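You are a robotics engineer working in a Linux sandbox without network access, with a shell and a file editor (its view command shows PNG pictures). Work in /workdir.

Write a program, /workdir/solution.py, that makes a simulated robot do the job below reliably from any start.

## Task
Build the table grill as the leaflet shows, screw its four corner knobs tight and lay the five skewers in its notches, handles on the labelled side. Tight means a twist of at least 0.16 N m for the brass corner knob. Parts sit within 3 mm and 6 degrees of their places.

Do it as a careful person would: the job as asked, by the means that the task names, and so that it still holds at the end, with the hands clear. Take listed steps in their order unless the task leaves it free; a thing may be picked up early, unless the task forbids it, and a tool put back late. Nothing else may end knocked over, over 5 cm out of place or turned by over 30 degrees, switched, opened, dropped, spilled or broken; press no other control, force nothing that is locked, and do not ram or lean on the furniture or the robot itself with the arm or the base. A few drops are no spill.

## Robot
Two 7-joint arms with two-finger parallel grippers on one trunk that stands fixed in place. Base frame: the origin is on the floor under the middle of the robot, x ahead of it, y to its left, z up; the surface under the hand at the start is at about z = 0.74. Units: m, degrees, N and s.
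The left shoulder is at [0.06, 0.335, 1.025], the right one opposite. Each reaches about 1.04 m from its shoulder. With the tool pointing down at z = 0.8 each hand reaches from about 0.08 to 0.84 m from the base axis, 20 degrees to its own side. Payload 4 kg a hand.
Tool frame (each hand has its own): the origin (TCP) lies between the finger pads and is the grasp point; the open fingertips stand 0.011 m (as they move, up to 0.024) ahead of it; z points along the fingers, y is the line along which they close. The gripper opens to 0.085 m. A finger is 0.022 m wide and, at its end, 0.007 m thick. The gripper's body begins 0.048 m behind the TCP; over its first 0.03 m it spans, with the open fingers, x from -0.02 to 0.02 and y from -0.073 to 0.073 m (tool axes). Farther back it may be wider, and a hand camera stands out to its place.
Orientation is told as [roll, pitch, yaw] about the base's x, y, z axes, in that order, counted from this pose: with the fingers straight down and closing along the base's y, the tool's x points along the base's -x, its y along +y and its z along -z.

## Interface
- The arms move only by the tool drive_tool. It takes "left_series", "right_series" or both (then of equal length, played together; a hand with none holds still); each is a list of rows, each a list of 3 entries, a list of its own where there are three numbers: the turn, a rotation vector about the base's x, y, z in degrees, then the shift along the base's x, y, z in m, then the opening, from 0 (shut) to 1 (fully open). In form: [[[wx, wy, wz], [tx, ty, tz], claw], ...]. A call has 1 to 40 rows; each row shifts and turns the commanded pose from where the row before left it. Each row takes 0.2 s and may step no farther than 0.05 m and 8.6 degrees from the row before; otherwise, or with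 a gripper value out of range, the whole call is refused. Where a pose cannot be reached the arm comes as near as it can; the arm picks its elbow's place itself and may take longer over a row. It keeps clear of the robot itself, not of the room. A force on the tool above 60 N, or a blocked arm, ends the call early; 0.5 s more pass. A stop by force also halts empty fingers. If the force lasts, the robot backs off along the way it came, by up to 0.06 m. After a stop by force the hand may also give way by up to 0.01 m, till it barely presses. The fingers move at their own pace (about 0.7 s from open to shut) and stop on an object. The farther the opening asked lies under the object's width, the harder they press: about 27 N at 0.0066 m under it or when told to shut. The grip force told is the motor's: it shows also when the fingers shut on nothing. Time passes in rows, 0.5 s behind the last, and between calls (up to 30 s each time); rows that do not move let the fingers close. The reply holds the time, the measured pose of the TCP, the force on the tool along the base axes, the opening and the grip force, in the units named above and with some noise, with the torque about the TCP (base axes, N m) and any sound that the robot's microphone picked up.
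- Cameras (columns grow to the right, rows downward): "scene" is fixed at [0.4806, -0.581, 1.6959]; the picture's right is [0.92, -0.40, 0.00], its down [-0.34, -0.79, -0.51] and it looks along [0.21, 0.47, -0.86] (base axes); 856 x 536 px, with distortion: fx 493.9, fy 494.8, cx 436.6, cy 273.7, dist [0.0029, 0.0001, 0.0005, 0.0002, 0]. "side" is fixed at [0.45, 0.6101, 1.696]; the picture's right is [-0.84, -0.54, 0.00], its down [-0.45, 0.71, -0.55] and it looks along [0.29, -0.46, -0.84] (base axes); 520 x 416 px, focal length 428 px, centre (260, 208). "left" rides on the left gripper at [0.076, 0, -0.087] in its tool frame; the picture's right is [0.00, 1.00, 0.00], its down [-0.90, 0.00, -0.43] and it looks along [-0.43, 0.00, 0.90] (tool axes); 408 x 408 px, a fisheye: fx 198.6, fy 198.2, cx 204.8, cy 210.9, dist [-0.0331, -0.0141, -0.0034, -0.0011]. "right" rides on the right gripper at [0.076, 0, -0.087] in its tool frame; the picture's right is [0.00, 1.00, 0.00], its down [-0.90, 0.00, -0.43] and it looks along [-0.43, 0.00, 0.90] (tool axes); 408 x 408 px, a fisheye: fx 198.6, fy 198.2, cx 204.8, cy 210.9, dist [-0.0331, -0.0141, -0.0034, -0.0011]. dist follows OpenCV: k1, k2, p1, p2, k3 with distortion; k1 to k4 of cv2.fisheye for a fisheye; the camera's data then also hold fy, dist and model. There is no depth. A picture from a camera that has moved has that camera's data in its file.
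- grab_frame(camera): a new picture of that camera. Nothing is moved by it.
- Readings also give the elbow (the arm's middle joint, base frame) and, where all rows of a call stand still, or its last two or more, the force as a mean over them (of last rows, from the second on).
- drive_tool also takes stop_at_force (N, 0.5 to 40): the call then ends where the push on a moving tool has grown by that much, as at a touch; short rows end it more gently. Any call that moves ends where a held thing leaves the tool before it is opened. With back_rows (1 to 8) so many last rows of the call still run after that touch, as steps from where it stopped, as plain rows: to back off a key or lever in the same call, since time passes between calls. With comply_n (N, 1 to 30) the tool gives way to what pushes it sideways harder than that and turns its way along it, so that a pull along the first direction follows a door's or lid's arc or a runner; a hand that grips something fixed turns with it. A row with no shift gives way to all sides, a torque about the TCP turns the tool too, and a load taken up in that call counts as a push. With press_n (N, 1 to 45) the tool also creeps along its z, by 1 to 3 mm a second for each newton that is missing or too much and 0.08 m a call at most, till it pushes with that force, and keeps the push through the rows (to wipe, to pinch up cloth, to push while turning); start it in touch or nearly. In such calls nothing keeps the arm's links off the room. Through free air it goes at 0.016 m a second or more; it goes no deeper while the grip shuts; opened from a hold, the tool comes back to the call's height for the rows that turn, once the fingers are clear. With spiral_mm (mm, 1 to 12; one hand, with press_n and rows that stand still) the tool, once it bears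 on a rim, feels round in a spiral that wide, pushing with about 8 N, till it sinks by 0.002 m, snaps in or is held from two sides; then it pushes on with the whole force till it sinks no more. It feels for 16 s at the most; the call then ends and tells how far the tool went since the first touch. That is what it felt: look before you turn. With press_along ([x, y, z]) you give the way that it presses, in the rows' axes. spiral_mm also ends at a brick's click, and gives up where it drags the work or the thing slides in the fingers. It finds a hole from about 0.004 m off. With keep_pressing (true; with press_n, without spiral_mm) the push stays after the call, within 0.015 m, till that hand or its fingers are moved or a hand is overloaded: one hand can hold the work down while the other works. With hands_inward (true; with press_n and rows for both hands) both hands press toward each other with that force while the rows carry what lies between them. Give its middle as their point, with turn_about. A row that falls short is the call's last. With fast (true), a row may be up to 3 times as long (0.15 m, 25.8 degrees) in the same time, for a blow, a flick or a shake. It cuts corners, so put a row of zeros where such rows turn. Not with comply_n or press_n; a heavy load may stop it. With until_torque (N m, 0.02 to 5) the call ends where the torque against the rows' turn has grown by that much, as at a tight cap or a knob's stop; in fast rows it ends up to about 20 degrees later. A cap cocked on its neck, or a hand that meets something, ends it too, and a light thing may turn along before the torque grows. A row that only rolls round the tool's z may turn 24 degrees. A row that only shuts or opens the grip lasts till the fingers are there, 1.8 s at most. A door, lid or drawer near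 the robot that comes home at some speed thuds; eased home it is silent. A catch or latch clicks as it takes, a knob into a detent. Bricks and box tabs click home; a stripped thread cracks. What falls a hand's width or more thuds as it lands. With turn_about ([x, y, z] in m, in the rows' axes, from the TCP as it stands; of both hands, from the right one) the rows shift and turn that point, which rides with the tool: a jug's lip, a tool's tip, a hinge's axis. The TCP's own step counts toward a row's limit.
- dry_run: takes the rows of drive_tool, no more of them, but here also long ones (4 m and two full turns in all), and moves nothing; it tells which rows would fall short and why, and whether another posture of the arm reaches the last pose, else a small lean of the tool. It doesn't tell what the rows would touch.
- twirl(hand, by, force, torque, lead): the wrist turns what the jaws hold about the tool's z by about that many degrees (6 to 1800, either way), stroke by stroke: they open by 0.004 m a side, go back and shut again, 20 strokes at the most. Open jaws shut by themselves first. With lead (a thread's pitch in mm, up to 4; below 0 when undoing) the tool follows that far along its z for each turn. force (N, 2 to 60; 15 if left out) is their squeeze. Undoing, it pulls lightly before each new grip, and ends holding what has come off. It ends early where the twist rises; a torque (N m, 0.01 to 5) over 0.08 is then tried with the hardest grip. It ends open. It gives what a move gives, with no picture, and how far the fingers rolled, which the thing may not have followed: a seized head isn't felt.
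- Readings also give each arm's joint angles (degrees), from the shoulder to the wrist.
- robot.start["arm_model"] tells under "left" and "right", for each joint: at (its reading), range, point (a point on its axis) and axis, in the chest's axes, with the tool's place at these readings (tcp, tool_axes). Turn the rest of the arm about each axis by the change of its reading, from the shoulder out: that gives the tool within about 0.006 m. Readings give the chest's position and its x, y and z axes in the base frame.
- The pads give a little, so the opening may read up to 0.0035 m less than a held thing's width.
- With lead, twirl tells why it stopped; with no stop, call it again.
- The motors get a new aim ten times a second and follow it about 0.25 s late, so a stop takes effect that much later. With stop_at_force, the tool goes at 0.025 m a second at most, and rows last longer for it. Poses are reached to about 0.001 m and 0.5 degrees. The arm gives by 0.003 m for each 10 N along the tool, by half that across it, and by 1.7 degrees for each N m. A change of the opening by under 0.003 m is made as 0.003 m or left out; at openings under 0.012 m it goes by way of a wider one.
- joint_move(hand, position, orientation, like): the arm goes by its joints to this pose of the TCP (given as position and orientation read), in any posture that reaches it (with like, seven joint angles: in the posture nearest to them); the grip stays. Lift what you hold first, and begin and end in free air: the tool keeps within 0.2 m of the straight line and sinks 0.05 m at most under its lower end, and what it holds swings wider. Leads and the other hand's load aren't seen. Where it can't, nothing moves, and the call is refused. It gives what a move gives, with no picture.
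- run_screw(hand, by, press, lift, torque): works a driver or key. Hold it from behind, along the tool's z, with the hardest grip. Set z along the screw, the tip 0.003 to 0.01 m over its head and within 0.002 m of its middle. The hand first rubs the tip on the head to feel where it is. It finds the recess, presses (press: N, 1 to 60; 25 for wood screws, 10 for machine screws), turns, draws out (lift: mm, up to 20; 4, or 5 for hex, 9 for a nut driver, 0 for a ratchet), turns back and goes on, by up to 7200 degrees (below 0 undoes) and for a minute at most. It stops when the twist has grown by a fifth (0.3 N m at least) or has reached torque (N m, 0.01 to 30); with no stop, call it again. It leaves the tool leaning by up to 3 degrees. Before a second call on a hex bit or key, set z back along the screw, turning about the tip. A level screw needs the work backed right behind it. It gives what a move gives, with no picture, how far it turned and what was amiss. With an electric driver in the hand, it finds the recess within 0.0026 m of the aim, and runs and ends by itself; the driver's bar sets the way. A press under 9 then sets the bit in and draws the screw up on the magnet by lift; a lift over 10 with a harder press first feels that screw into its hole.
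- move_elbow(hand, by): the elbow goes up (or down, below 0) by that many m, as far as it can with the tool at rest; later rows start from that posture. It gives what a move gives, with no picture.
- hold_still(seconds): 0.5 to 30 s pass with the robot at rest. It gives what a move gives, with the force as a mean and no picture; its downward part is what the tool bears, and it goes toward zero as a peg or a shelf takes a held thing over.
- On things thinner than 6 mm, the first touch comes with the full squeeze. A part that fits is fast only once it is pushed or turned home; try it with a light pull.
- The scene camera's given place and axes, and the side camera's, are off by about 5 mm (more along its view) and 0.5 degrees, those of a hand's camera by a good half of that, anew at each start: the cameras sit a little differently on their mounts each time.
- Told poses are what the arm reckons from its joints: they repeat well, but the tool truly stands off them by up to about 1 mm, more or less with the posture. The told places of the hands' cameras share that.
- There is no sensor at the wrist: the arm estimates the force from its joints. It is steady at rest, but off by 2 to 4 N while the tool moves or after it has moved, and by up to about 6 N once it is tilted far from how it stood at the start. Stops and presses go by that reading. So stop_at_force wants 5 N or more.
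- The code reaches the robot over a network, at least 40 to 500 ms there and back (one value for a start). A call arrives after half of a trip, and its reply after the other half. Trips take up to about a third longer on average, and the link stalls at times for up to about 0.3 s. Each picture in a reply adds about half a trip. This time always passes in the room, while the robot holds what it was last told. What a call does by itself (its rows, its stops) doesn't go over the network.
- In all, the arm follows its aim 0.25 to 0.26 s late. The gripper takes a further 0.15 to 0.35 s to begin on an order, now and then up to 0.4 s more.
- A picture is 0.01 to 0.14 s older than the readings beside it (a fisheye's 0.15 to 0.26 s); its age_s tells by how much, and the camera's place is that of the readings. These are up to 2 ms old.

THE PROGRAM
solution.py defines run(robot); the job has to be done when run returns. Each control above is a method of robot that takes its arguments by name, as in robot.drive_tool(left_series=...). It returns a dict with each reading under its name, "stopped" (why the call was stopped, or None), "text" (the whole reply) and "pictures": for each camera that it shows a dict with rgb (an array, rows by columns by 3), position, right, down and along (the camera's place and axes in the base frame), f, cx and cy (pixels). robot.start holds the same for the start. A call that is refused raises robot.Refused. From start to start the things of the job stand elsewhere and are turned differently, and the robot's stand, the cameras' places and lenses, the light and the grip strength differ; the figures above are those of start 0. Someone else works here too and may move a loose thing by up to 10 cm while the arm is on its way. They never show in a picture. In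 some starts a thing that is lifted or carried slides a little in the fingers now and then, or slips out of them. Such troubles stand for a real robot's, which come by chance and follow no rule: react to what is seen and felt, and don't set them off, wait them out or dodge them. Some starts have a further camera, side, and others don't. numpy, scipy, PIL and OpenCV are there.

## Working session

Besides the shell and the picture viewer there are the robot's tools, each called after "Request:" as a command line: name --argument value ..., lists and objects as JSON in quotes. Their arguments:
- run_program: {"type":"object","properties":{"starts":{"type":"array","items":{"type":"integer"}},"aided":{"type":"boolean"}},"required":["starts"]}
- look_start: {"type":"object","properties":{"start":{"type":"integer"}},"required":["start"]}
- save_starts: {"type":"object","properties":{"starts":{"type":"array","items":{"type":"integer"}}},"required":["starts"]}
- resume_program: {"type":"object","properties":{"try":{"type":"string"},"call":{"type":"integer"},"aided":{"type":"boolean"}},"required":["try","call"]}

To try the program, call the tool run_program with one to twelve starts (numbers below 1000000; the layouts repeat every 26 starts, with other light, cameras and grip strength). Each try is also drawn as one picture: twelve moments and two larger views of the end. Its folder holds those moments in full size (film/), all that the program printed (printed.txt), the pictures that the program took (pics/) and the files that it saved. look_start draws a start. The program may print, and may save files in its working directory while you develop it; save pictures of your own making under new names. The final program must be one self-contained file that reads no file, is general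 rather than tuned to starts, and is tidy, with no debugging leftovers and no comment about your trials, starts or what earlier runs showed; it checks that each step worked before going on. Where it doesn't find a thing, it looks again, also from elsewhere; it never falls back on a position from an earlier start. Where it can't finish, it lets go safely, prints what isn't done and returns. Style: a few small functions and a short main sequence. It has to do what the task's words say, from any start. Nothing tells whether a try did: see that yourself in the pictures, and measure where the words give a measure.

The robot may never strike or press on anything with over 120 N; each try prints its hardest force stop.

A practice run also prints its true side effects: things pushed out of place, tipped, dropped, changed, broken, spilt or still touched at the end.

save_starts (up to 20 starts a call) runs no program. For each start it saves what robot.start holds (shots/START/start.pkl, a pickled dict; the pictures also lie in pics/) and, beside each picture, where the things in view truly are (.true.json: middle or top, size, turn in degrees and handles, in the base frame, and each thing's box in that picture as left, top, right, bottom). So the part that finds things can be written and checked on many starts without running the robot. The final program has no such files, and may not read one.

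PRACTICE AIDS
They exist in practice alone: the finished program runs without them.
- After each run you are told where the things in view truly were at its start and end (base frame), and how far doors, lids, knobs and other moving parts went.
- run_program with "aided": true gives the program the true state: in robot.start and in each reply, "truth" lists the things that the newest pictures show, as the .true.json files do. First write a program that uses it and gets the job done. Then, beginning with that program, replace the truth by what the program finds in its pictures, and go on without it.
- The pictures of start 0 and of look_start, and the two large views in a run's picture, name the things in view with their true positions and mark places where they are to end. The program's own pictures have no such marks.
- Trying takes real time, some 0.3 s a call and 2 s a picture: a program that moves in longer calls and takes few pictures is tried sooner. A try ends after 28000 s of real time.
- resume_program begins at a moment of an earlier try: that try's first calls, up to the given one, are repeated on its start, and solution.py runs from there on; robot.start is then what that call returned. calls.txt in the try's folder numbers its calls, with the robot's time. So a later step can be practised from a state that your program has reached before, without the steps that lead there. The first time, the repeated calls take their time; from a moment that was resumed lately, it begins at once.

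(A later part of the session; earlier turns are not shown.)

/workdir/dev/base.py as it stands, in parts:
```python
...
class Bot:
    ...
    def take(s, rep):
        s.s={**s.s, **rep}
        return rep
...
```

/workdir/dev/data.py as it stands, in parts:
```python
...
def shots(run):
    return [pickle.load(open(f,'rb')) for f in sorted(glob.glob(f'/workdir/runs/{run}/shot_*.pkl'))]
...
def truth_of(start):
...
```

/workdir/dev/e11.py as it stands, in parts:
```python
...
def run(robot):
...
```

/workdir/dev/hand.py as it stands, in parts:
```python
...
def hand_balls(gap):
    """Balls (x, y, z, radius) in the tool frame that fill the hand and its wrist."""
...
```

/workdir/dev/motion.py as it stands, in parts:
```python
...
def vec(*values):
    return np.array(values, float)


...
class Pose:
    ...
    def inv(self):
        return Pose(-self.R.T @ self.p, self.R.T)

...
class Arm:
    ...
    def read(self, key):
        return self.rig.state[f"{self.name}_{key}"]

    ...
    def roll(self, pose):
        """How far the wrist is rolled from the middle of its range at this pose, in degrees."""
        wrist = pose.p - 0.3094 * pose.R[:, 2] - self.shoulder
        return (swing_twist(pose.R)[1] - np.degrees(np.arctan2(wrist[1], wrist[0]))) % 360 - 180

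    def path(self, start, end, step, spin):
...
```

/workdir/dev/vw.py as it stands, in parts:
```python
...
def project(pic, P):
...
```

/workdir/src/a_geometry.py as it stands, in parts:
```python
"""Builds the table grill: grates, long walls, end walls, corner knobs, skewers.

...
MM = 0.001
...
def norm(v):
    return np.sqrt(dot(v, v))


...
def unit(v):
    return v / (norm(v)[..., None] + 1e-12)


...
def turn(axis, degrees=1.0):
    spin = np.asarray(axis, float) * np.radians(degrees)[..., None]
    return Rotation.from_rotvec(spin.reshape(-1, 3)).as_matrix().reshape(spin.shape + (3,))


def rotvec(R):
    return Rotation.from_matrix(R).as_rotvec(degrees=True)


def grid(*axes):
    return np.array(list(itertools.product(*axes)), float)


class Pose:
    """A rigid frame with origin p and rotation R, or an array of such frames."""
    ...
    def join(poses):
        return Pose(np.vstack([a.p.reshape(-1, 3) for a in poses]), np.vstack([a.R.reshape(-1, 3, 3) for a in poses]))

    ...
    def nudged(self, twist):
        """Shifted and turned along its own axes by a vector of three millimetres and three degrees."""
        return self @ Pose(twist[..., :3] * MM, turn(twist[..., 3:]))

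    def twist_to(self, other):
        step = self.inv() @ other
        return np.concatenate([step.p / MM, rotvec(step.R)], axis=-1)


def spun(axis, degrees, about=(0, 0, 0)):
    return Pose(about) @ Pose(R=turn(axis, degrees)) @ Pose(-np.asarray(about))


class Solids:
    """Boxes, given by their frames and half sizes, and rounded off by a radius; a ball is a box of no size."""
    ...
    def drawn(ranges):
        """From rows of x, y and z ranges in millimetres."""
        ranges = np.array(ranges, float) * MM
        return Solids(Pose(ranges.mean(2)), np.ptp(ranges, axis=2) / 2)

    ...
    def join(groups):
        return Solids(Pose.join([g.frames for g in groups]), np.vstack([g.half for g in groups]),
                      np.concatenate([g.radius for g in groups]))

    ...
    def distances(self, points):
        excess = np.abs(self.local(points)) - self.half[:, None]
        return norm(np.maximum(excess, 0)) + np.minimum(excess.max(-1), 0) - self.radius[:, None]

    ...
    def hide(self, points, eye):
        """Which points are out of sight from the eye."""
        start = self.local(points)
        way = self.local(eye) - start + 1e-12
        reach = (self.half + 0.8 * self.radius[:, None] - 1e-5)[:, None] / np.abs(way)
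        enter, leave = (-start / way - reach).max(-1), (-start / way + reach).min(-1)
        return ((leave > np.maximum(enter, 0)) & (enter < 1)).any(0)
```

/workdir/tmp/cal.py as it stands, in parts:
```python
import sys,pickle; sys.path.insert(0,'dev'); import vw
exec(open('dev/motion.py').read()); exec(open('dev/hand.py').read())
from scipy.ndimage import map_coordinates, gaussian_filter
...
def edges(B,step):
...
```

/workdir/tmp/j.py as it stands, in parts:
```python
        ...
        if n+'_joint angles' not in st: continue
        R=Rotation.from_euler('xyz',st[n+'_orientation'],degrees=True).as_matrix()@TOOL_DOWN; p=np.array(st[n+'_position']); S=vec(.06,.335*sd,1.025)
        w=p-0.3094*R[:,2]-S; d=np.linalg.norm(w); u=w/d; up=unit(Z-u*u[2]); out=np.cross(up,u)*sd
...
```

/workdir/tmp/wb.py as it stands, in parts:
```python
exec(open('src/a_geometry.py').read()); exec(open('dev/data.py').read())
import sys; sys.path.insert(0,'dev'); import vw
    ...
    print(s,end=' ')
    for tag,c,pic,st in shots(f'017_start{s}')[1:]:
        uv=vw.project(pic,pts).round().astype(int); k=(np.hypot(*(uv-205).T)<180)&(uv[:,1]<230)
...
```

View /workdir/tmp/v.png

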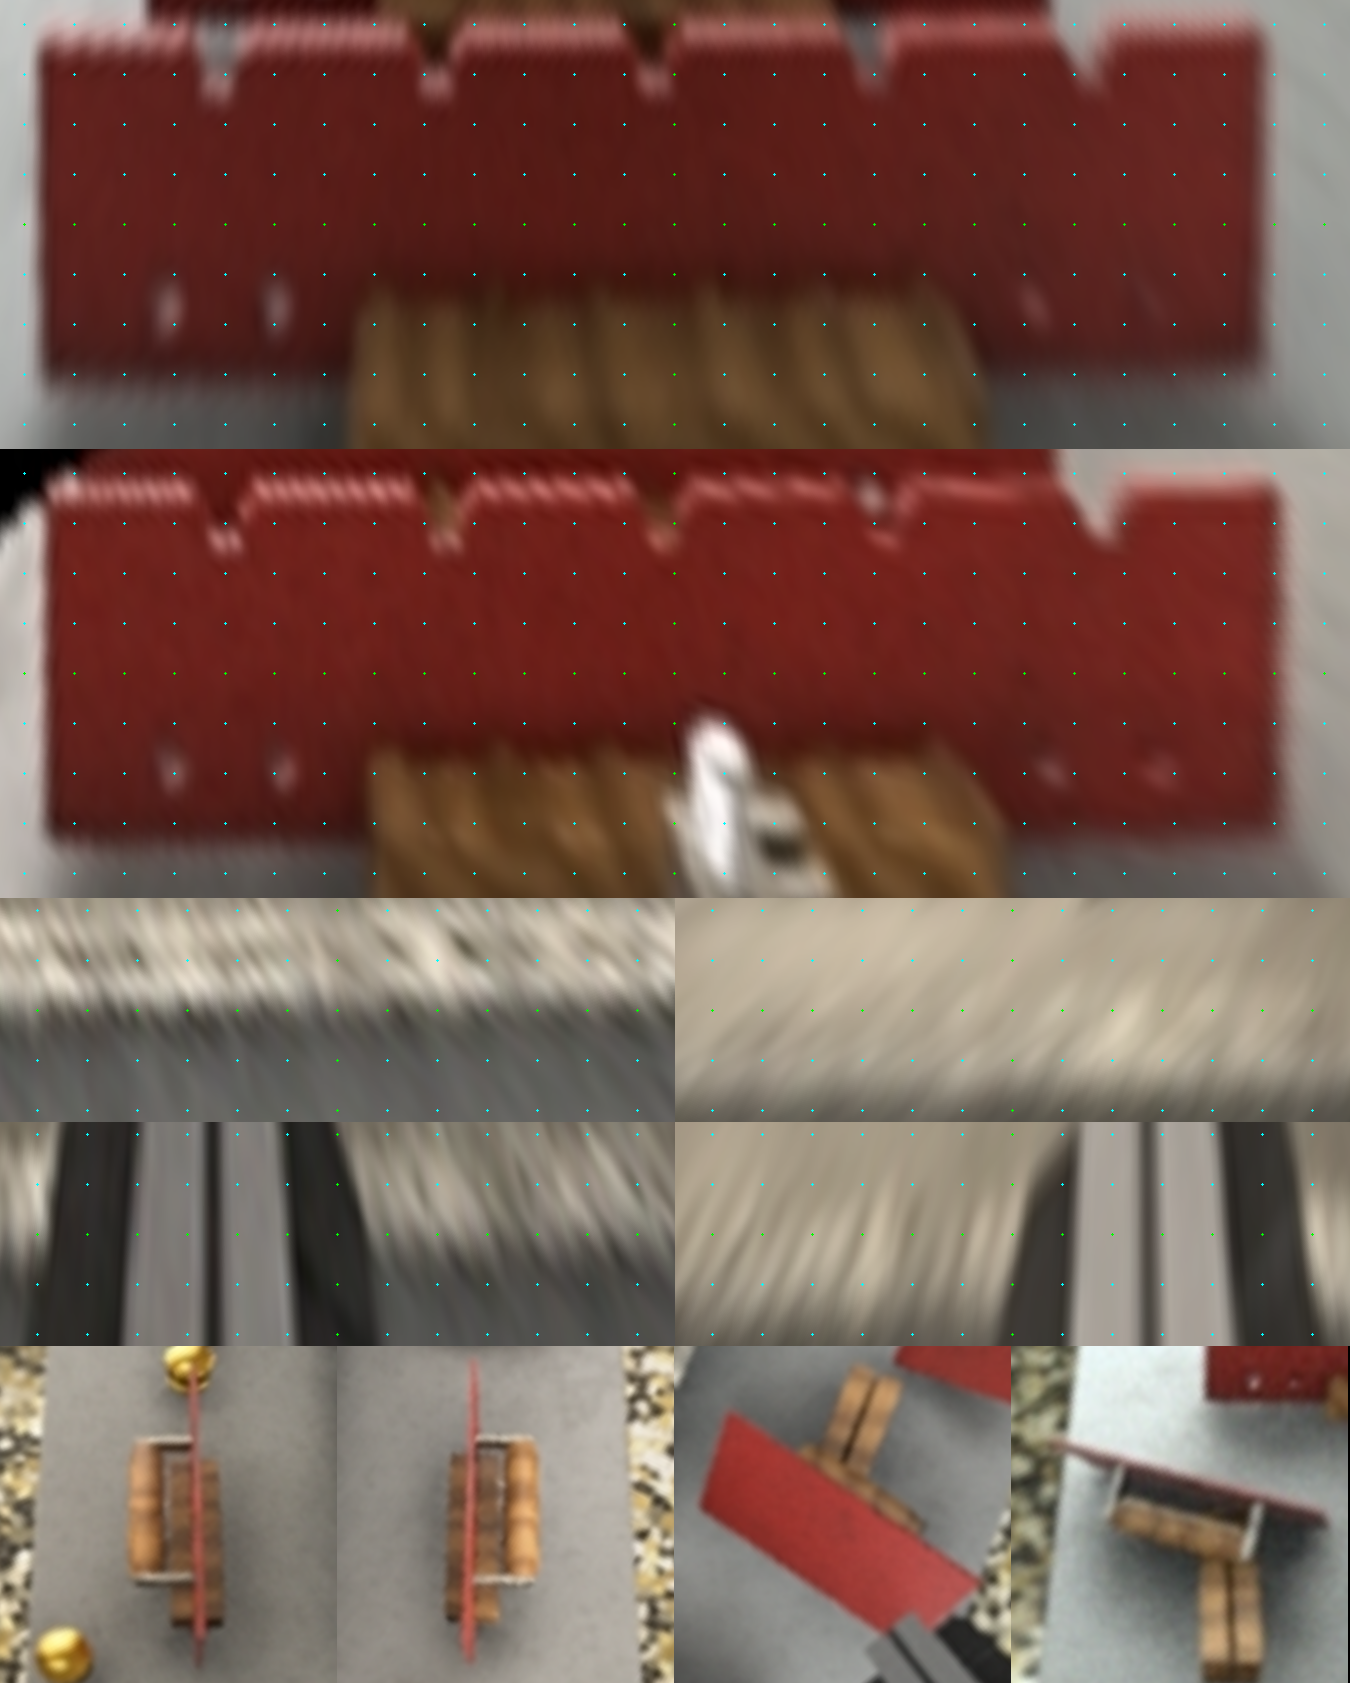

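```bash
cd /workdir; cat > tmp/col.py <<'EOF'
exec(open('src/a_geometry.py').read()); exec(open('dev/data.py').read())
import sys; sys.path.insert(0,'dev'); import vw
exec(open('dev/hand.py').read())
MOUNT=Pose((0.0763,0,-0.0866),np.array([[0,1,0],[-0.9028,0,-0.43],[-0.43,0,0.9028]]).T)
def mask(pic):
    m=np.zeros((408,408),np.uint8); cv2.circle(m,(205,211),190,1,-1); p=dict(pic); p.update(position=MOUNT.p,right=MOUNT.x,down=MOUNT.y,along=MOUNT.z)
    B=hand_balls(0.0); B=B[(B[:,0]<0.04)&(B[:,2]>-0.11)]
    for (u,v),r,d in zip(vw.project(p,B[:,:3]),B[:,3],norm(B[:,:3]-MOUNT.p)): cv2.circle(m,(int(u),int(v)),int(230*r/d+9),0,-1)
    return m
pts={'red':{'long wall':grid(range(-110,111,20),(0,),(35,45)),'end wall':grid(range(-45,46,15),(0,),(30,38))},
 'brass':{'knob':grid((-5,0,5),(-5,0,5),(16,))},'handle':{'skewer':grid(range(-112,-75,6),(0,),(2,))},'blade':{'skewer':grid(range(-50,90,10),(0,),(0,))},
 'grate':{'grate':grid(range(-50,51,9),range(-50,51,9),(6,))},'pan':{'pan':grid(range(-50,51,20),range(-110,111,20),(21,))},
 'wood':{'pan':grid(range(-100,100,13),(-234,-278,-322,-366),(3,))},'table':{'pan':grid(range(110,150,10),range(-150,400,30),(0,))},'shade':{'pan':grid((-75,),range(-100,100,30),(0,))}}
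D={k:[] for k in pts}
for s in (2,3,6,10,13,16,18,19,22,23,24):
    T=truth_of(s); S=shots(f'017_start{s}')[1:]; P=[p for k,p in T if k=='pan'][0]; white={}
    for cam in ('left','right'):
        v=[]
        for tag,c,pic,st in S:
            if c!=cam: continue
            uv=np.clip(vw.project(pic,grid(np.arange(0.55,1,0.02),np.arange(-.5,.5,.02),(0.74,))).round().astype(int),0,407); k=mask(pic)[uv[:,1],uv[:,0]]>0
            v.append(pic['rgb'][uv[k,1],uv[k,0]])
        v=np.vstack(v).astype(float); ch=np.log((v+5)/(v.mean(1,keepdims=True)+5)); w=np.median(ch,0); k=norm(ch-w)<0.06; white[cam]=np.median(v[k],0)
    for tag,c,pic,st in S:
        m=mask(pic); im=pic['rgb']/white[c]
        for name,d in pts.items():
            for k,p in T:
                if k in d:
                    Q=p@(d[k]*MM); uv=np.clip(vw.project(pic,Q).round().astype(int),0,407); ok=(m[uv[:,1],uv[:,0]]>0)&(norm(Q-pic['position'])<0.38)
                    if name=='red': ok&=np.abs(unit(Q-pic['position'])@p.y)>0.4
                    D[name].append(im[uv[ok,1],uv[ok,0]])
canvas=np.full((900,1600,3),255,np.uint8); cols={'red':(0,0,255),'brass':(0,200,255),'handle':(0,0,0),'blade':(255,0,255),'grate':(255,0,0),'pan':(255,255,0),'wood':(0,160,0),'table':(150,150,150),'shade':(100,100,200)}
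for name in ('table','shade','pan','wood','grate','red','blade','brass','handle'):
    v=np.vstack(D[name]); L=v.mean(1); a=(v[:,0]-v[:,1])/(v.max(1)+0.05); b=(v[:,1]-v[:,2])/(v.max(1)+0.05)
    print(name,len(v),'L',np.percentile(L,[5,25,50,75,95]),'a',np.percentile(a,[5,25,50,75,95]),'b',np.percentile(b,[5,25,50,75,95]))
    for i in np.random.permutation(len(v))[:1500]:
        cv2.circle(canvas,(int(150+a[i]*800),int(750-b[i]*800)),1,cols[name],-1); cv2.circle(canvas,(int(950+a[i]*800),int(880-L[i]*500)),1,cols[name],-1)
for t in np.arange(0,0.81,0.1):
    for x0 in (150,950): cv2.putText(canvas,'%.1f'%t,(int(x0+t*800)-10,895),0,0.4,0)
    cv2.putText(canvas,'%.1f'%t,(5,int(750-t*800)),0,0.4,0); cv2.putText(canvas,'%.1f'%(2*t),(860,int(880-2*t*500)),0,0.4,0)
cv2.imwrite('tmp/v.png',canvas)
EOF
python3 tmp/col.py
```

```text
table 3352 L [0.45 0.86 0.95 1.02 1.14] a [-0.02 -0.01 -0.    0.01  0.06] b [-0.02 -0.01 -0.    0.01  0.07]
shade 698 L [0.59 0.7  0.75 0.8  0.88] a [-0.02 -0.01 -0.    0.    0.27] b [-0.03 -0.02 -0.01 -0.    0.02]
pan 8645 L [0.52 0.66 0.77 0.88 1.24] a [0.02 0.04 0.05 0.05 0.06] b [0.03 0.06 0.07 0.08 0.09]
wood 1558 L [0.55 0.71 0.83 0.93 1.1 ] a [0.13 0.21 0.23 0.25 0.27] b [0.06 0.18 0.21 0.23 0.26]
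grate 3701 L [0.38 0.51 0.58 0.64 0.74] a [-0.    0.01  0.02  0.03  0.05] b [-0.04 -0.02 -0.01  0.    0.02]
red 3488 L [0.26 0.32 0.39 0.63 0.82] a [0.45 0.58 0.62 0.65 0.69] b [0.   0.03 0.04 0.05 0.07]
blade 2521 L [0.52 0.71 0.9  1.11 1.48] a [-0.01  0.01  0.05  0.17  0.24] b [-0.04 -0.01  0.03  0.14  0.23]
brass 1526 L [0.59 0.74 0.95 1.23 1.49] a [0.01 0.1  0.16 0.21 0.25] b [0.21 0.35 0.43 0.48 0.52]
handle 1045 L [0.32 0.44 0.52 0.6  0.79] a [0.08 0.15 0.18 0.21 0.26] b [0.02 0.05 0.07 0.1  0.17]
```

View /workdir/tmp/v.png

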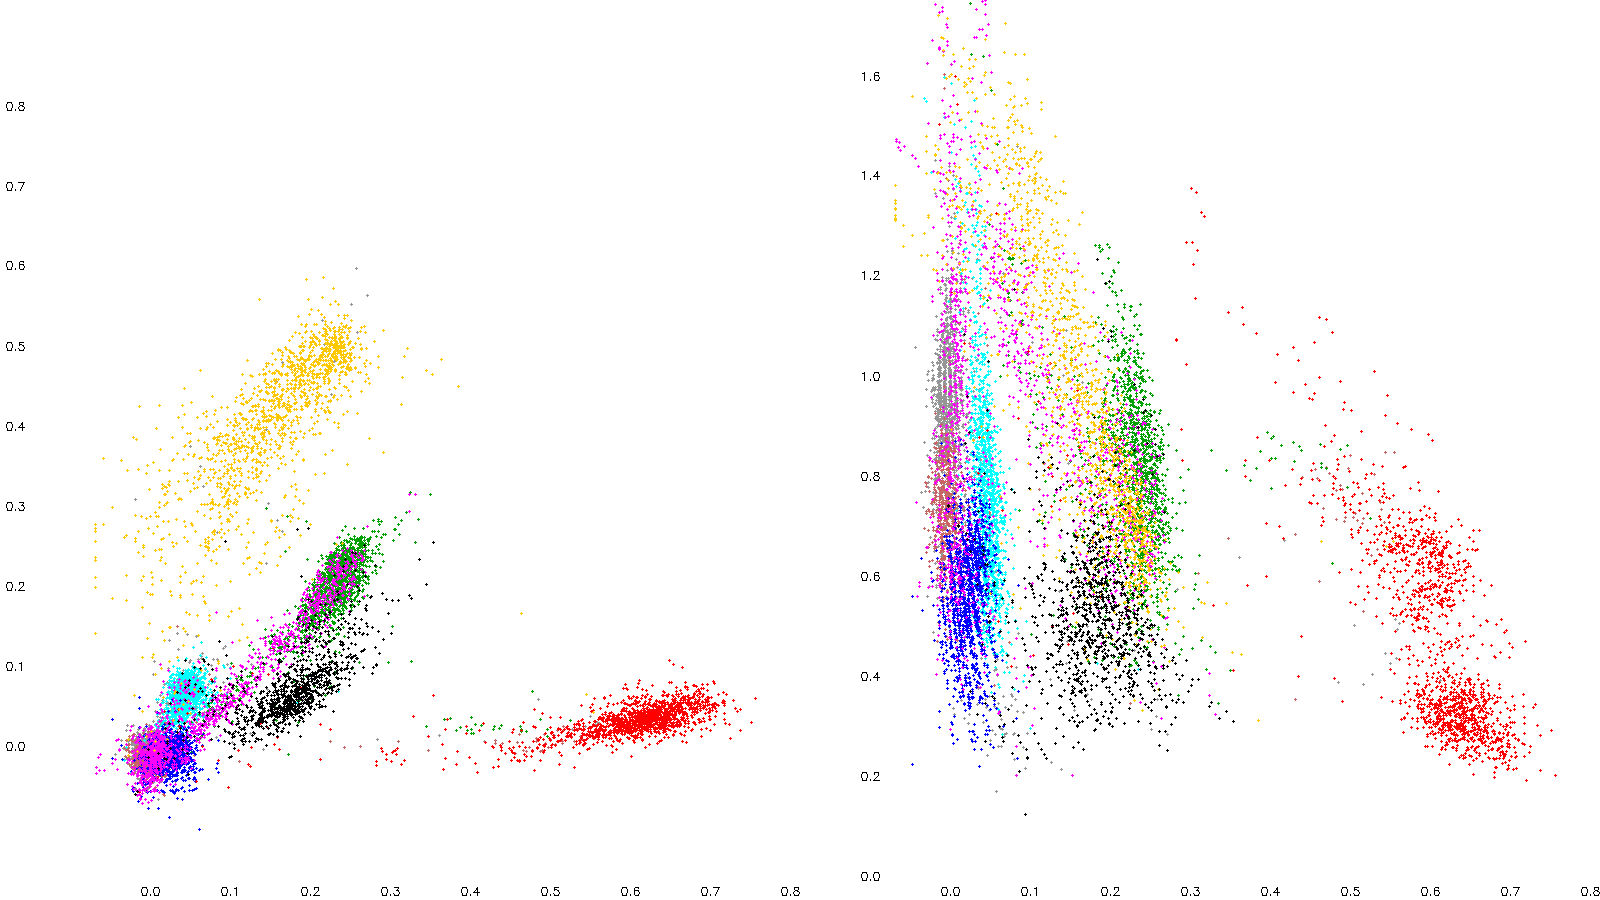

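```bash
cd /workdir; cat > src/b_parts.py <<'EOF'


# ---------------------------------------------------------------- what things look like

# Red minus green, green minus blue and brightness, with the table as white: the mean and the spread of each.
COLOURS = {
    "table": ((0.00, -0.01, 0.95), (0.025, 0.025, 0.17)),
    "steel": ((0.05, 0.07, 0.80), (0.025, 0.025, 0.30)),
    "iron": ((0.02, -0.01, 0.48), (0.030, 0.030, 0.17)),
    "red": ((0.58, 0.03, 0.50), (0.110, 0.045, 0.30)),
    "wood": ((0.22, 0.20, 0.80), (0.050, 0.050, 0.25)),
    "handle": ((0.18, 0.06, 0.50), (0.050, 0.040, 0.14)),
    "brass": ((0.16, 0.42, 0.90), (0.090, 0.085, 0.40)),
}
LAYER = {name: i for i, name in enumerate([*COLOURS, "dark", "along", "askew"])}


def span(half, middle=0.0):
    return middle - half, middle + half


def box_patches(ranges, colour, step):
    """Rows of place, normal times area and colour layer that cover the faces of a box."""
    ranges, rows = np.array(ranges, float), []
    sizes = np.ptp(ranges, axis=1)
    ticks = [np.linspace(lo + 1, hi - 1, int(np.ceil((hi - lo) / step))) for lo, hi in ranges]
    for axis, side in itertools.product(range(3), (0, 1)):
        points = grid(*[ranges[i, side:side + 1] if i == axis else ticks[i] for i in range(3)])
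        area = sizes.prod() / sizes[axis] / len(points) * (2 * side - 1) * np.eye(3)[axis]
        rows += [(*point, *area, LAYER[colour]) for point in points]
    return rows


def turned_patches(profile, colour, frame=Pose(), count=12, weight=1.0):
    """The same for a profile of (radius, height) corners that is turned about a frame's z."""
    rows = []
    for (r0, z0), (r1, z1) in zip(profile, profile[1:]):
        rings = int(np.ceil(np.hypot(r1 - r0, z1 - z0) / 5))
        for i in range(rings):
            r, z = vec(r0, z0) + (i + 0.5) / rings * vec(r1 - r0, z1 - z0)
            area = vec(z1 - z0, 0, r0 - r1) * 2 * np.pi * r / rings / count * weight
            for R in turn(Z, (np.arange(count) + 0.4 * len(rows) / count) * 360 / count):
                rows.append((*(frame @ (R @ vec(r, 0, z))), *(frame.R @ R @ area), LAYER[colour]))
    return rows


def strokes(start, end, step):
    """Rows of place and direction times length along a line that shows in pictures."""
    start, end = vec(*start), vec(*end)
    count = int(np.ceil(norm(end - start) / step))
    return [(*(start + (i + 0.5) / count * (end - start)), *(end - start) / count) for i in range(count)]


def sharp_edges(solids, step):
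    """Points on the outer edges of touching boxes, each with the normals of its two faces."""
    rows = []
    for middle, half in zip(solids.frames.p, solids.half):
        for axis, s, t in itertools.product(np.eye(3), PLUS_MINUS, PLUS_MINUS):
            a, b = s * np.roll(axis, 1), t * np.roll(axis, 2)
            for along in np.linspace(-1, 1, int(2 * half @ axis / step) + 2)[1:-1]:
                rows.append((middle + half * (along * axis + a + b), a, b))
    points, a, b = np.moveaxis(np.array(rows), 1, 0)
    filled = sum(solids.distances(points + 1e-4 * (s * a + t * b)).min(0) < 0 for s, t in grid(PLUS_MINUS, PLUS_MINUS))
    return np.array(rows)[filled % 2 == 1]


def pan_drawing():
    boxes = [(span(61.25), span(120), (19.5, 21)), (span(61.25), span(2), (19.5, 40))]
    for s in PLUS_MINUS:
        boxes += [(span(3.25, 64.5 * s), span(133), (19.5, 40)), (span(67.75), span(6.5, 126.5 * s), (19.5, 40)),
                  (span(3.5, 57.8 * s), span(120), (19.5, 33.5))]
    for sx, sy in grid(PLUS_MINUS, PLUS_MINUS):
        boxes.append((span(4.45, 65 * sx), span(4.45, 130 * sy), (0, 110.5)))
        for lip in (-3, 3):
            boxes.append((span(1.45, 65 * sx + lip), span(3.2, 122.4 * sy), (40, 110.5)))
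            boxes.append((span(3.2, 57.4 * sx), span(1.45, 130 * sy + lip), (40, 110.5)))
    return boxes


class Kind:
    """What is known of one sort of part. Its origin is the middle of its underside, z is up."""
    name = ""
    boxes = ()
    edge_boxes = ()          # boxes whose edges give the precise pose
    channel = vec(1, 1, 1) / 3
    outline_only = False
    patches = ()
    lines = ()
    line_width = 0.0         # what a millimetre of line is worth in square millimetres of colour
    colour = ""              # the colour to look for, and where it lies on the part
    spot = (0, 0, 0)
    spot_size = 20
    heights = (0,)
    tilts = (0,)             # turns about x in which the part may lie
    yaws = range(0, 360, 15)
    spread = (8, 8, 8, 8, 8, 8)
    twins = Pose(R=[np.eye(3)])     # poses that look much alike
    same = Pose(R=[np.eye(3)])      # poses that are just as good

    def __init__(self):
        self.solids = Solids.drawn(self.boxes)
        self.edges = sharp_edges(Solids.drawn(self.edge_boxes), 0.004) if self.edge_boxes else None
        patches, lines = np.array(self.patches), np.reshape(self.lines, (-1, 6))
        self.points, self.areas, self.layers = patches[:, :3] * MM, patches[:, 3:6], patches[:, 6].astype(int)
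        self.line_points, self.line_steps = lines[:, :3] * MM, lines[:, 3:]
        self.spot = vec(*self.spot) * MM
        self.corners = np.vstack([c + h * grid(*[PLUS_MINUS] * 3) for c, h in zip(self.solids.frames.p, self.solids.half)])
        self.middle = (self.corners.min(0) + self.corners.max(0)) / 2


class Pan(Kind):
    name = "pan"
    edge_boxes = pan_drawing()
    boxes = edge_boxes + [(span(3, 65 * s), span(3, 130 * t), (110, 122)) for s, t in grid(PLUS_MINUS, PLUS_MINUS)]
    patches = box_patches((span(68), span(133), (20, 38)), "steel", 20)
    lines = [row for x in (-67.7, -61.2, 61.2, 67.7) for row in strokes((x, -120, 40), (x, 120, 40), 20)] + [
        row for y in (-133, -120, 0, 120, 133) for row in strokes((-55, y, 40), (55, y, 40), 20)]
    line_width = 15
    colour, spot, spot_size, heights = "steel", (0, 0, 30), 110, (30,)
    yaws = range(-90, 90, 10)
    spread = (12, 12, 0, 0, 0, 5)


class Grate(Kind):
    name = "grate"
    fin = (span(19.5), span(6), (6, 28))
    boxes = [fin, (span(60), span(57.5), (0, 6))]
    edge_boxes = [fin] + [(span(4.25, 55.75 * s), span(57.5), (0, 6)) for s in PLUS_MINUS] + [
        (span(52), span(3.8, 13.42 * i), (0, 6)) for i in range(-4, 5)]
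    patches = box_patches(boxes[1], "iron", 12)
    lines = [row for y in np.arange(-57.5, 58, 11.5) for row in strokes((-50, y, 6), (50, y, 6), 20)] + [
        row for x in (-60, 60) for row in strokes((x, -57, 6), (x, 57, 6), 12)]
    line_width = 12
    colour, spot, spot_size, heights = "iron", (0, 0, 6), 90, (6, 40)
    yaws = range(0, 180, 10)
    spread = (8, 8, 5, 5, 5, 5)
    twins = spun(Z, (0, 90))
    same = spun(Z, (0, 180))


class Wall(Kind):
    channel = vec(1, -1, 0)
    outline_only = True
    colour, spot, spot_size, heights = "red", (0, 0, 35), 40, (5, 20, 40, 75)
    twins = spun((X, X, Y, Z), (0, 180, 180, 180), (0, 0, 0.035))
    spread = (10, 10, 10, 12, 6, 6)


class LongWall(Wall):
    name = "long wall"
    boxes = [(span(124.5), span(1), (0, 70))]
    edge_boxes = [(span(124.5), span(1), (0, 64))] + [(span(16, x), span(1), (64, 70)) for x in (-66, -22, 22, 66)] + [
        (span(15.25, 109.25 * s), span(1), (64, 70)) for s in PLUS_MINUS]
    notches = [(x, s, 66, 0, -300 * s, 0, LAYER["red"]) for x, s in grid(range(-88, 89, 44), PLUS_MINUS)]
    patches = box_patches(boxes[0], "red", 14)
    tilts, yaws = range(-90, 91, 30), range(0, 180, 10)
    same = spun(Z, (0, 180))


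class EndWall(Wall):
    """Its handle is on the side of -y."""
    name = "end wall"
    edge_boxes = [(span(59.5), span(1), (0, 70))]
    boxes = edge_boxes + [(span(31), span(6, -22), span(6, 48))] + [(span(1.5, 30 * s), (-22, -1), span(2, 48)) for s in PLUS_MINUS]
    patches = box_patches(boxes[0], "red", 10)
    tilts, yaws = range(-90, 91, 22), range(0, 180, 10)


class Knob(Kind):
    name = "knob"
    boxes = [(span(12), span(12), (0, 23.5))]
    patches = turned_patches([(4, 0), (11, 0), (12, 8), (12, 21), (6, 23), (0, 23.5)], "brass", count=14)
    colour, spot, spot_size, heights = "brass", (0, 0, 12), 16, (12, 32, 55, 85, 122)
    tilts, yaws = (0, 90, 180), range(0, 360, 30)
    spread = (4, 4, 4, 5, 5, 0)
    same = spun(Z, range(0, 360, 15))


class Skewer(Kind):
    """Its origin is on its axis, and x points to its tip."""
    name = "skewer"
    boxes = [((-121.5, -64), span(6.5), span(6.5)), ((-64, 121.5), span(3), span(1))]
    axis = spun(Y, 90)
    patches = turned_patches([(0, -121.5), (5, -121.5), (6.5, -117), (6.5, -71), (5, -67.5)], "handle", axis, 8)
    patches += turned_patches([(4, -67), (4, -64.5)], "brass", axis, 8)
    lines = [row for y in (-2.7, 2.7) for row in strokes((-60, y, 0), (110, y, 0), 8)]
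    line_width = 3
    colour, spot, spot_size, heights = "handle", (-95, 0, 0), 14, (7, 20, 50, 100)
    yaws = range(0, 360, 3)
    spread = (5, 2, 3, 0, 1.5, 1.5)
    same = spun(X, (0, 180))


PAN, GRATE, LONG_WALL, END_WALL, KNOB, SKEWER = Pan(), Grate(), LongWall(), EndWall(), Knob(), Skewer()


# ---------------------------------------------------------------- the hand

MOUNT = Pose((0.0763, 0, -0.0866), np.array([[0, 1, 0], [-0.9028, 0, -0.43], [-0.43, 0, 0.9028]]).T)
OPEN = 0.085


def tip_reach(gap):
    """How far the fingertips stand ahead of the TCP at this opening."""
    return np.sqrt(0.0575 ** 2 - (gap / 2 - 0.0055) ** 2) - 0.033


def hand_balls(gap):
    """Rows of x, y, z and radius in the tool frame that fill the fingers, the wrist and the camera."""
    g, tip = gap / 2, tip_reach(gap)
    bend = np.arctan2(tip + 0.033, g - 0.0055) - 0.992
    knee = vec(0.0306 + 0.0317 * np.cos(bend), -0.0835 + 0.0317 * np.sin(bend))
    heel, joint, root = vec(g + 0.0257, tip - 0.051), vec(g + 0.0077, tip - 0.0445), vec(0.0132, -0.0775)
    finger = [(x, g + 0.004, tip - z, 0.004) for x in (-0.0075, 0, 0.0075) for z in (0.004, 0.010, 0.017)]
    finger += [(x, g + 0.007, tip - 0.028, 0.007) for x in (-0.005, 0.005)]
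    finger += [(x, *(heel + t * (knee - heel)), 0.009) for x in (-0.006, 0.006) for t in (0, 0.33, 0.67, 1)]
    finger += [(x, *(joint + t * (root - joint)), 0.008) for x in (-0.012, 0, 0.012) for t in (0, 0.25, 0.5, 0.75)]
    finger += [(0, 0.035, -0.088, 0.018)]
    wrist = [(0, 0, -0.103, 0.038), (0, 0, -0.125, 0.04)] + [(0, 0, -z, 0.048) for z in np.arange(0.16, 0.33, 0.03)]
    camera = [(0.05, 0, -0.115, 0.016), (0.08, 0, -0.097, 0.022), (-0.045, 0, -0.11, 0.02)]
    camera += [(0.06, y, -0.16, 0.028) for y in (-0.025, 0, 0.025)]
    return np.array(finger + [(x, -y, z, r) for x, y, z, r in finger] + wrist + camera)
EOF
cat > src/c_vision.py <<'EOF'


# ---------------------------------------------------------------- seeing

class View:
    """A picture of a hand's fisheye, with the layers of evidence that models are fitted to."""

    def __init__(self, picture, arm, others):
        self.rgb, self.arm = picture["rgb"], arm
        self.told = Pose(picture["position"], np.transpose([picture["right"], picture["down"], picture["along"]]))
        self.focal, self.centre = vec(picture["f"], picture["fy"]), vec(picture["cx"], picture["cy"])
        self.lens = [*picture["dist"][::-1], 1]
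        self.size, self.correction, self.cache = len(self.rgb), Pose(), None
        self.open = np.zeros(self.rgb.shape[:2], np.uint8)
        cv2.circle(self.open, self.centre.astype(int).tolist(), int(0.975 * picture["f"]), 1, -1)
        own = hand_balls(arm.gap)
        own = own[(own[:, 0] < 0.04) & (own[:, 2] > -0.11)]
        self.blank(self.open, self.told @ MOUNT.inv() @ own[:, :3], own[:, 3] * 1.3 + 0.001)
        self.blank(self.open, others[:, :3], others[:, 3] * 1.2)

    @property
    def camera(self):
        return self.correction @ self.told @ self.arm.eye

    def pixels(self, q):
        """Where points that are given in the camera's frame show."""
        r = np.sqrt(q[..., 0] ** 2 + q[..., 1] ** 2) + 1e-9
        theta = np.minimum(np.arctan2(r, q[..., 2]), 1.5)
        return q[..., :2] * (theta * np.polyval(self.lens, theta * theta) / r)[..., None] * self.focal + self.centre

    def project(self, points):
        return self.pixels(self.camera.inv() @ points)

    def index(self, pixels):
        whole = np.clip(pixels + 0.5, 0, self.size - 1).astype(int)
        return whole[..., 1] * self.size + whole[..., 0]

    def sees(self, points):
        return self.open.take(self.index(self.project(points))) > 0

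    def blank(self, layer, centres, radii):
        q = self.camera.inv() @ centres
        for pixel, radius, depth in zip(self.pixels(q), self.focal[0] * radii / norm(q), unit(q)[:, 2]):
            if depth > 0.1:
                cv2.circle(layer, pixel.round().astype(int).tolist(), int(radius + 1), 0, -1)

    @property
    def layers(self):
        """For each colour how well the pixels have it, then how dark they are and which way their edges run."""
        if self.cache is None:
            rgb = cv2.GaussianBlur(self.rgb / self.arm.white, None, 0.6).astype(np.float32)
            scale = rgb.max(2) + 0.05
            features = np.dstack([(rgb[..., 0] - rgb[..., 1]) / scale, (rgb[..., 1] - rgb[..., 2]) / scale, rgb.mean(2)])
            odds = np.array([(1 + (((features - mean) / spread) ** 2).sum(2) / 8) ** -5 for mean, spread in COLOURS.values()])
            slopes = cv2.Sobel(np.log(rgb + 0.1), -1, 1, 0) + 1j * cv2.Sobel(np.log(rgb + 0.1), -1, 0, 1)
            edge = (slopes ** 2).mean(2) / ((np.abs(slopes) ** 2).mean(2) + 0.08)
            stack = [*(1.7 * odds / odds.sum(0) - 0.7), np.clip(2 - 4 * features[..., 2], -1, 1)]
            stack += [cv2.GaussianBlur(-part, None, 1.0) for part in (edge.real, edge.imag)]
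            self.cache = (np.array(stack) * self.open * 127).astype(np.int8)
        return self.cache

    def unexplained(self, parts):
        """The layers without the colour that these parts account for."""
        layers = self.layers.copy()
        for part in parts:
            kind = part.kind
            self.blank(layers[LAYER[kind.colour]], part.pose @ kind.points, 0.7 * MM * np.sqrt(norm(kind.areas)) + MM)
        return layers

    def agreement(self, kind, poses, layers):
        """For each pose, how many square millimetres of the picture speak for it, and the most that could."""
        poses = self.camera.inv() @ poses
        q = poses @ kind.points
        at = self.index(self.pixels(q))
        facing = np.maximum(-dot(unit(q), kind.areas @ np.swapaxes(poses.R, -1, -2)), 0)
        score = dot(facing, layers.take(at + kind.layers * self.size ** 2) / 127)
        full = dot(facing, self.open.take(at))
        if kind.line_width:
            pixels = self.pixels(poses @ kind.line_points)
            way = unit(self.pixels(poses @ (kind.line_points + 1e-4 * kind.line_steps)) - pixels)
            at, length = self.index(pixels), kind.line_width * norm(kind.line_steps)
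            runs = (layers[LAYER["along"]].take(at) * (way[..., 0] ** 2 - way[..., 1] ** 2)
                    + layers[LAYER["askew"]].take(at) * 2 * way[..., 0] * way[..., 1])
            score, full = score + runs @ length / 127, full + 0.6 * self.open.take(at) @ length
        return score, full

    def edge_pull(self, kind, pose, solids, reach):
        """The normal equations of the twist that brings a model's edges onto edges within reach, in pixels."""
        points, a, b = np.moveaxis(kind.edges, 1, 0)
        eye = pose.inv() @ self.camera.p
        keep = self.sees(pose @ points)
        if kind.outline_only:
            keep &= dot(eye - points, a) * dot(eye - points, b) < 0
        keep[keep] = ~solids.hide(pose @ points[keep], self.camera.p)
        points, way = points[keep], np.cross(a, b)[keep]
        pixels = self.project(pose @ points)
        along = unit(self.project(pose @ (points + 1e-4 * way)) - pixels)
        across = along[:, ::-1] * (1, -1)
        steps = np.arange(-reach - 1, reach + 1.01, 0.25)
        lines = pixels[:, None] + steps[:, None] * across[:, None]
        image = (self.rgb / self.arm.white) @ kind.channel
        profile = sum(map_coordinates(image, (lines + k * along[:, None]).T[::-1], order=1).T for k in (-1, 0, 1)) / 3
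        slope, steps = np.abs(profile[:, 6:] - profile[:, :-6]), steps[4:-4]
        before, peak, after = slope[:, :-2], slope[:, 1:-1], slope[:, 2:]
        merit = (peak > after) * (peak >= before) * np.sqrt(peak) * np.exp(-1.4 * (steps / reach) ** 2)
        best = np.arange(len(merit)), merit.argmax(1)
        offset = steps[best[1]] + np.clip(0.125 * ((before - after) / (before + after - 2 * peak - 1e-9))[best], -0.2, 0.2)
        weight = np.minimum(peak[best] / 0.12, 1) ** 2 * (merit[best] > 0) / (1 + (3 * offset / reach) ** 2)
        per_mm = np.stack([dot(self.project(pose @ (points + 1e-5 * e)) - pixels, across) * 100 for e in np.eye(3)], 1)
        rows = np.hstack([per_mm, np.cross(points, per_mm) * np.radians(1) / MM])
        return rows.T * weight @ rows, rows.T @ (weight * offset), weight.sum(), len(weight)


WOBBLE = vec(0.4, 0.4, 0.4, 0.08, 0.08, 0.08)
LOOSE = vec(5, 5, 5, 3, 3, 3)
REACHES = (4, 3, 3, 2, 2, 1.5, 1.5)


def sway(view, pose):
    """The matrix that turns a small twist of the camera into the twist that a thing seems to make."""
    swayed = pose.inv() @ view.camera.nudged(0.01 * np.eye(6)) @ view.camera.inv() @ pose
    return -Pose().twist_to(swayed).T * 100


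def view_pull(view, kind, pose, solids, reach, wobble):
    """A view's edge pull, weakened by what the arm's own reckoning may be off by."""
    H, b, found, count = view.edge_pull(kind, pose, Solids.join([solids, Solids.drawn(kind.edge_boxes).at(pose)]), reach)
    A = sway(view, pose) * wobble
    soften = np.linalg.inv(np.eye(6) + H @ A @ A.T)
    return soften @ H, soften @ b, found, count


def fit_edges(kind, pose, views, solids, spread=LOOSE, wobble=WOBBLE):
    """The pose near the given one at which the edges match, and the share of the edges that were found."""
    start, stiffness = pose, np.diag(spread ** -2.0)
    for reach in REACHES:
        H, b, found, count = map(sum, zip(*[view_pull(view, kind, pose, solids, reach, wobble) for view in views]))
        pose = pose.nudged(np.linalg.solve(H + stiffness, b + stiffness @ pose.twist_to(start)))
    return pose, found / max(count, 30)


def calibrate(pose, views, arms, solids):
    """Finds the pan's pose together with how each camera sits on its mount."""
    stiffness = np.diag(np.concatenate([vec(9, 9, 3, 0.05, 0.05, 3)] + [vec(3, 3, 3, 0.3, 0.3, 0.3)] * len(arms)) ** -2)
    for reach in (5, 4, *REACHES):
        level = Pose(pose.p * (1, 1, 0) + TABLE * Z, turn(Z, rotvec(pose.R)[2]))
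        H = stiffness.copy()
        b = stiffness @ np.concatenate([pose.twist_to(level)] + [arm.eye.twist_to(Pose()) for arm in arms])
        for view in views:
            pull, push, _, _ = view_pull(view, PAN, pose, solids, reach, WOBBLE * max(1, reach - 1))
            A = np.hstack([np.eye(6)] + [sway(view, pose) * (arm is view.arm) for arm in arms])
            H, b = H + A.T @ pull @ A, b + A.T @ push
        twists = np.linalg.solve(H, b).reshape(-1, 6)
        pose = pose.nudged(twists[0])
        for arm, twist in zip(arms, twists[1:]):
            arm.eye = arm.eye.nudged(twist)
    return pose


def table_colour(views):
    points = grid(np.arange(0.55, 1, 0.02), np.arange(-0.5, 0.5, 0.02), [TABLE])
    rgb = np.vstack([v.rgb.reshape(-1, 3)[v.index(v.project(points[v.sees(points)]))] for v in views]) + 1.0
    tint = np.log(rgb / rgb.mean(1, keepdims=True))
    return np.median(rgb[norm(tint - np.median(tint, axis=0)) < 0.06], axis=0)


class Evidence:
    """Some views in which one kind of part is looked for, leaving out what other parts account for."""

    def __init__(self, kind, views, others):
        self.kind = kind
        self.layers = {view: view.unexplained([p for p in others if p.kind.colour == kind.colour]) for view in views}
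        self.views = views

    def focus(self, point, count=5):
        near = sorted(self.layers, key=lambda v: norm(v.camera.p - point) + 1 - v.sees(point + 0.02 * np.eye(3)).mean())
        self.views = near[:count]

    def agreement(self, poses):
        score, full = map(sum, zip(*[view.agreement(self.kind, poses, self.layers[view]) for view in self.views]))
        sunk = np.maximum(TABLE - 0.002 - (poses @ self.kind.corners)[..., 2].min(-1), 0)
        return score - 30 * sunk * full, full

    def blobs(self, places, count):
        """The points of a level grid, at the kind's heights, where most views show its colour."""
        kind, step = self.kind, norm(places[0, 1] - places[0, 0])
        points = np.array([places + Z * height * MM for height in kind.heights])
        votes = voters = 0
        for view, layers in self.layers.items():
            at, weight = view.index(view.project(points)), (0.35 / norm(points - view.camera.p)) ** 3
            votes, voters = votes + weight * layers[LAYER[kind.colour]].take(at), voters + weight * view.open.take(at)
        share = np.array([cv2.GaussianBlur(level, None, kind.spot_size * MM / step / 3) for level in votes / (voters + 1) / 127])
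        found = []
        while len(found) < count and share.max() > -0.25:
            found.append(points.reshape(-1, 3)[share.argmax()])
            share[norm((points - found[-1])[..., :2]) < 0.02 + kind.spot_size * MM / 2] = -1
        return found

    def climb(self, starts, scale=1.0, rounds=16):
        """A random search from the best of some starts; gives the best pose and the share of evidence for it."""
        random, about = np.random.default_rng(0), Pose(self.kind.spot)
        poses, scores = starts, self.agreement(starts)[0]
        for i in range(rounds):
            best = poses[np.argsort(-scores)[:max(1, 8 - i)]] @ about
            twists = random.normal(size=(len(best), 160 // len(best), 6)) * self.kind.spread * scale * 0.85 ** i
            twists *= (random.random(twists.shape) < 0.6) * (np.arange(twists.shape[1]) > 0)[:, None]
            trials = best[:, None].nudged(twists) @ about.inv()
            scores = self.agreement(trials)[0]
            poses, scores = trials[np.arange(len(best)), scores.argmax(1)], scores.max(1)
        return poses[0]

    def search(self, blob):
        kind = self.kind
        self.focus(blob)
        turns = Pose(R=[turn(Z, yaw) @ turn(X, tilt) for yaw in kind.yaws for tilt in kind.tilts])
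        shifts = [0 * X] if kind.spot_size < 30 else grid((-0.02, 0, 0.02), (-0.02, 0, 0.02), [0])
        return self.climb(Pose.join([turns @ Pose(-kind.spot) + blob + shift for shift in shifts]))
EOF
cat > dev/offline.py <<'EOF'
import sys,time,types; sys.path.insert(0,'/workdir/dev'); import vw
for f in ('a_geometry','b_parts','c_vision'): exec(open(f'/workdir/src/{f}.py').read())
exec(open('/workdir/dev/data.py').read())
KINDS={k.name:k for k in (PAN,GRATE,LONG_WALL,END_WALL,KNOB,SKEWER)}
class FakeArm:
    def __init__(s,name): s.name=name; s.eye=Pose(); s.gap=0.0; s.white=None
def views_of(run):
    arms={n:FakeArm(n) for n in ('left','right')}; V=[]
    for tag,c,pic,st in shots(run):
        if c in arms:
            arms[c].gap=st[c+'_finger_gap']; v=View(pic,arms[c],np.zeros((0,4))); v.tag=tag; v.truth=st.get('truth'); V.append(v)
    for a in arms.values():
        if any(v.arm is a for v in V): a.white=table_colour([v for v in V if v.arm is a])
    return list(arms.values()),V
def places(x0,x1,y0,y1,step=0.004): 
    xs,ys=np.arange(x0,x1,step),np.arange(y0,y1,step); return grid(xs,ys,[TABLE]).reshape(len(xs),len(ys),3)
NOTHING=Solids(Pose(np.zeros((1,3))),np.zeros((1,3)))
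def draw(view,things,scale=2):
    im=cv2.resize(np.ascontiguousarray(view.rgb[:,:,::-1]),None,fx=scale,fy=scale,interpolation=cv2.INTER_CUBIC)
    for k,p in things:
        P=k.edges[:,0] if k.edges is not None else np.vstack([k.points[np.abs(dot(unit(k.areas),unit(p.inv()@view.camera.p-k.points)))<0.3],k.line_points])
        for u in view.project(p@P): cv2.circle(im,tuple(((u+0.5)*scale-0.5).round().astype(int).tolist()),0,(0,255,0),-1)
    return im
EOF
cat > tmp/v1.py <<'EOF'
exec(open('dev/offline.py').read())
arms,V=views_of('017_start'+sys.argv[1]); ims=[]
pal=np.array([(200,200,200),(255,255,0),(255,0,0),(0,0,255),(0,140,0),(0,0,0),(0,220,255)],np.uint8)
for i in map(int,sys.argv[2].split(',')):
    v=V[i]; im=np.ascontiguousarray(v.rgb[:,:,::-1]); c=pal[v.layers[:7].argmax(0)]; c[v.open==0]=im[v.open==0]*2; e=np.hypot(v.layers[-1]*1.0,v.layers[-2]*1.0)
    ims+=[im,c,np.dstack([2*e]*3).clip(0,255).astype(np.uint8)]
cv2.imwrite('tmp/v.png',np.hstack([np.vstack(ims[i:i+3]) for i in range(0,len(ims),3)]))
EOF
python3 tmp/v1.py 16 1,3,11,12
```

```text
(no output)
```

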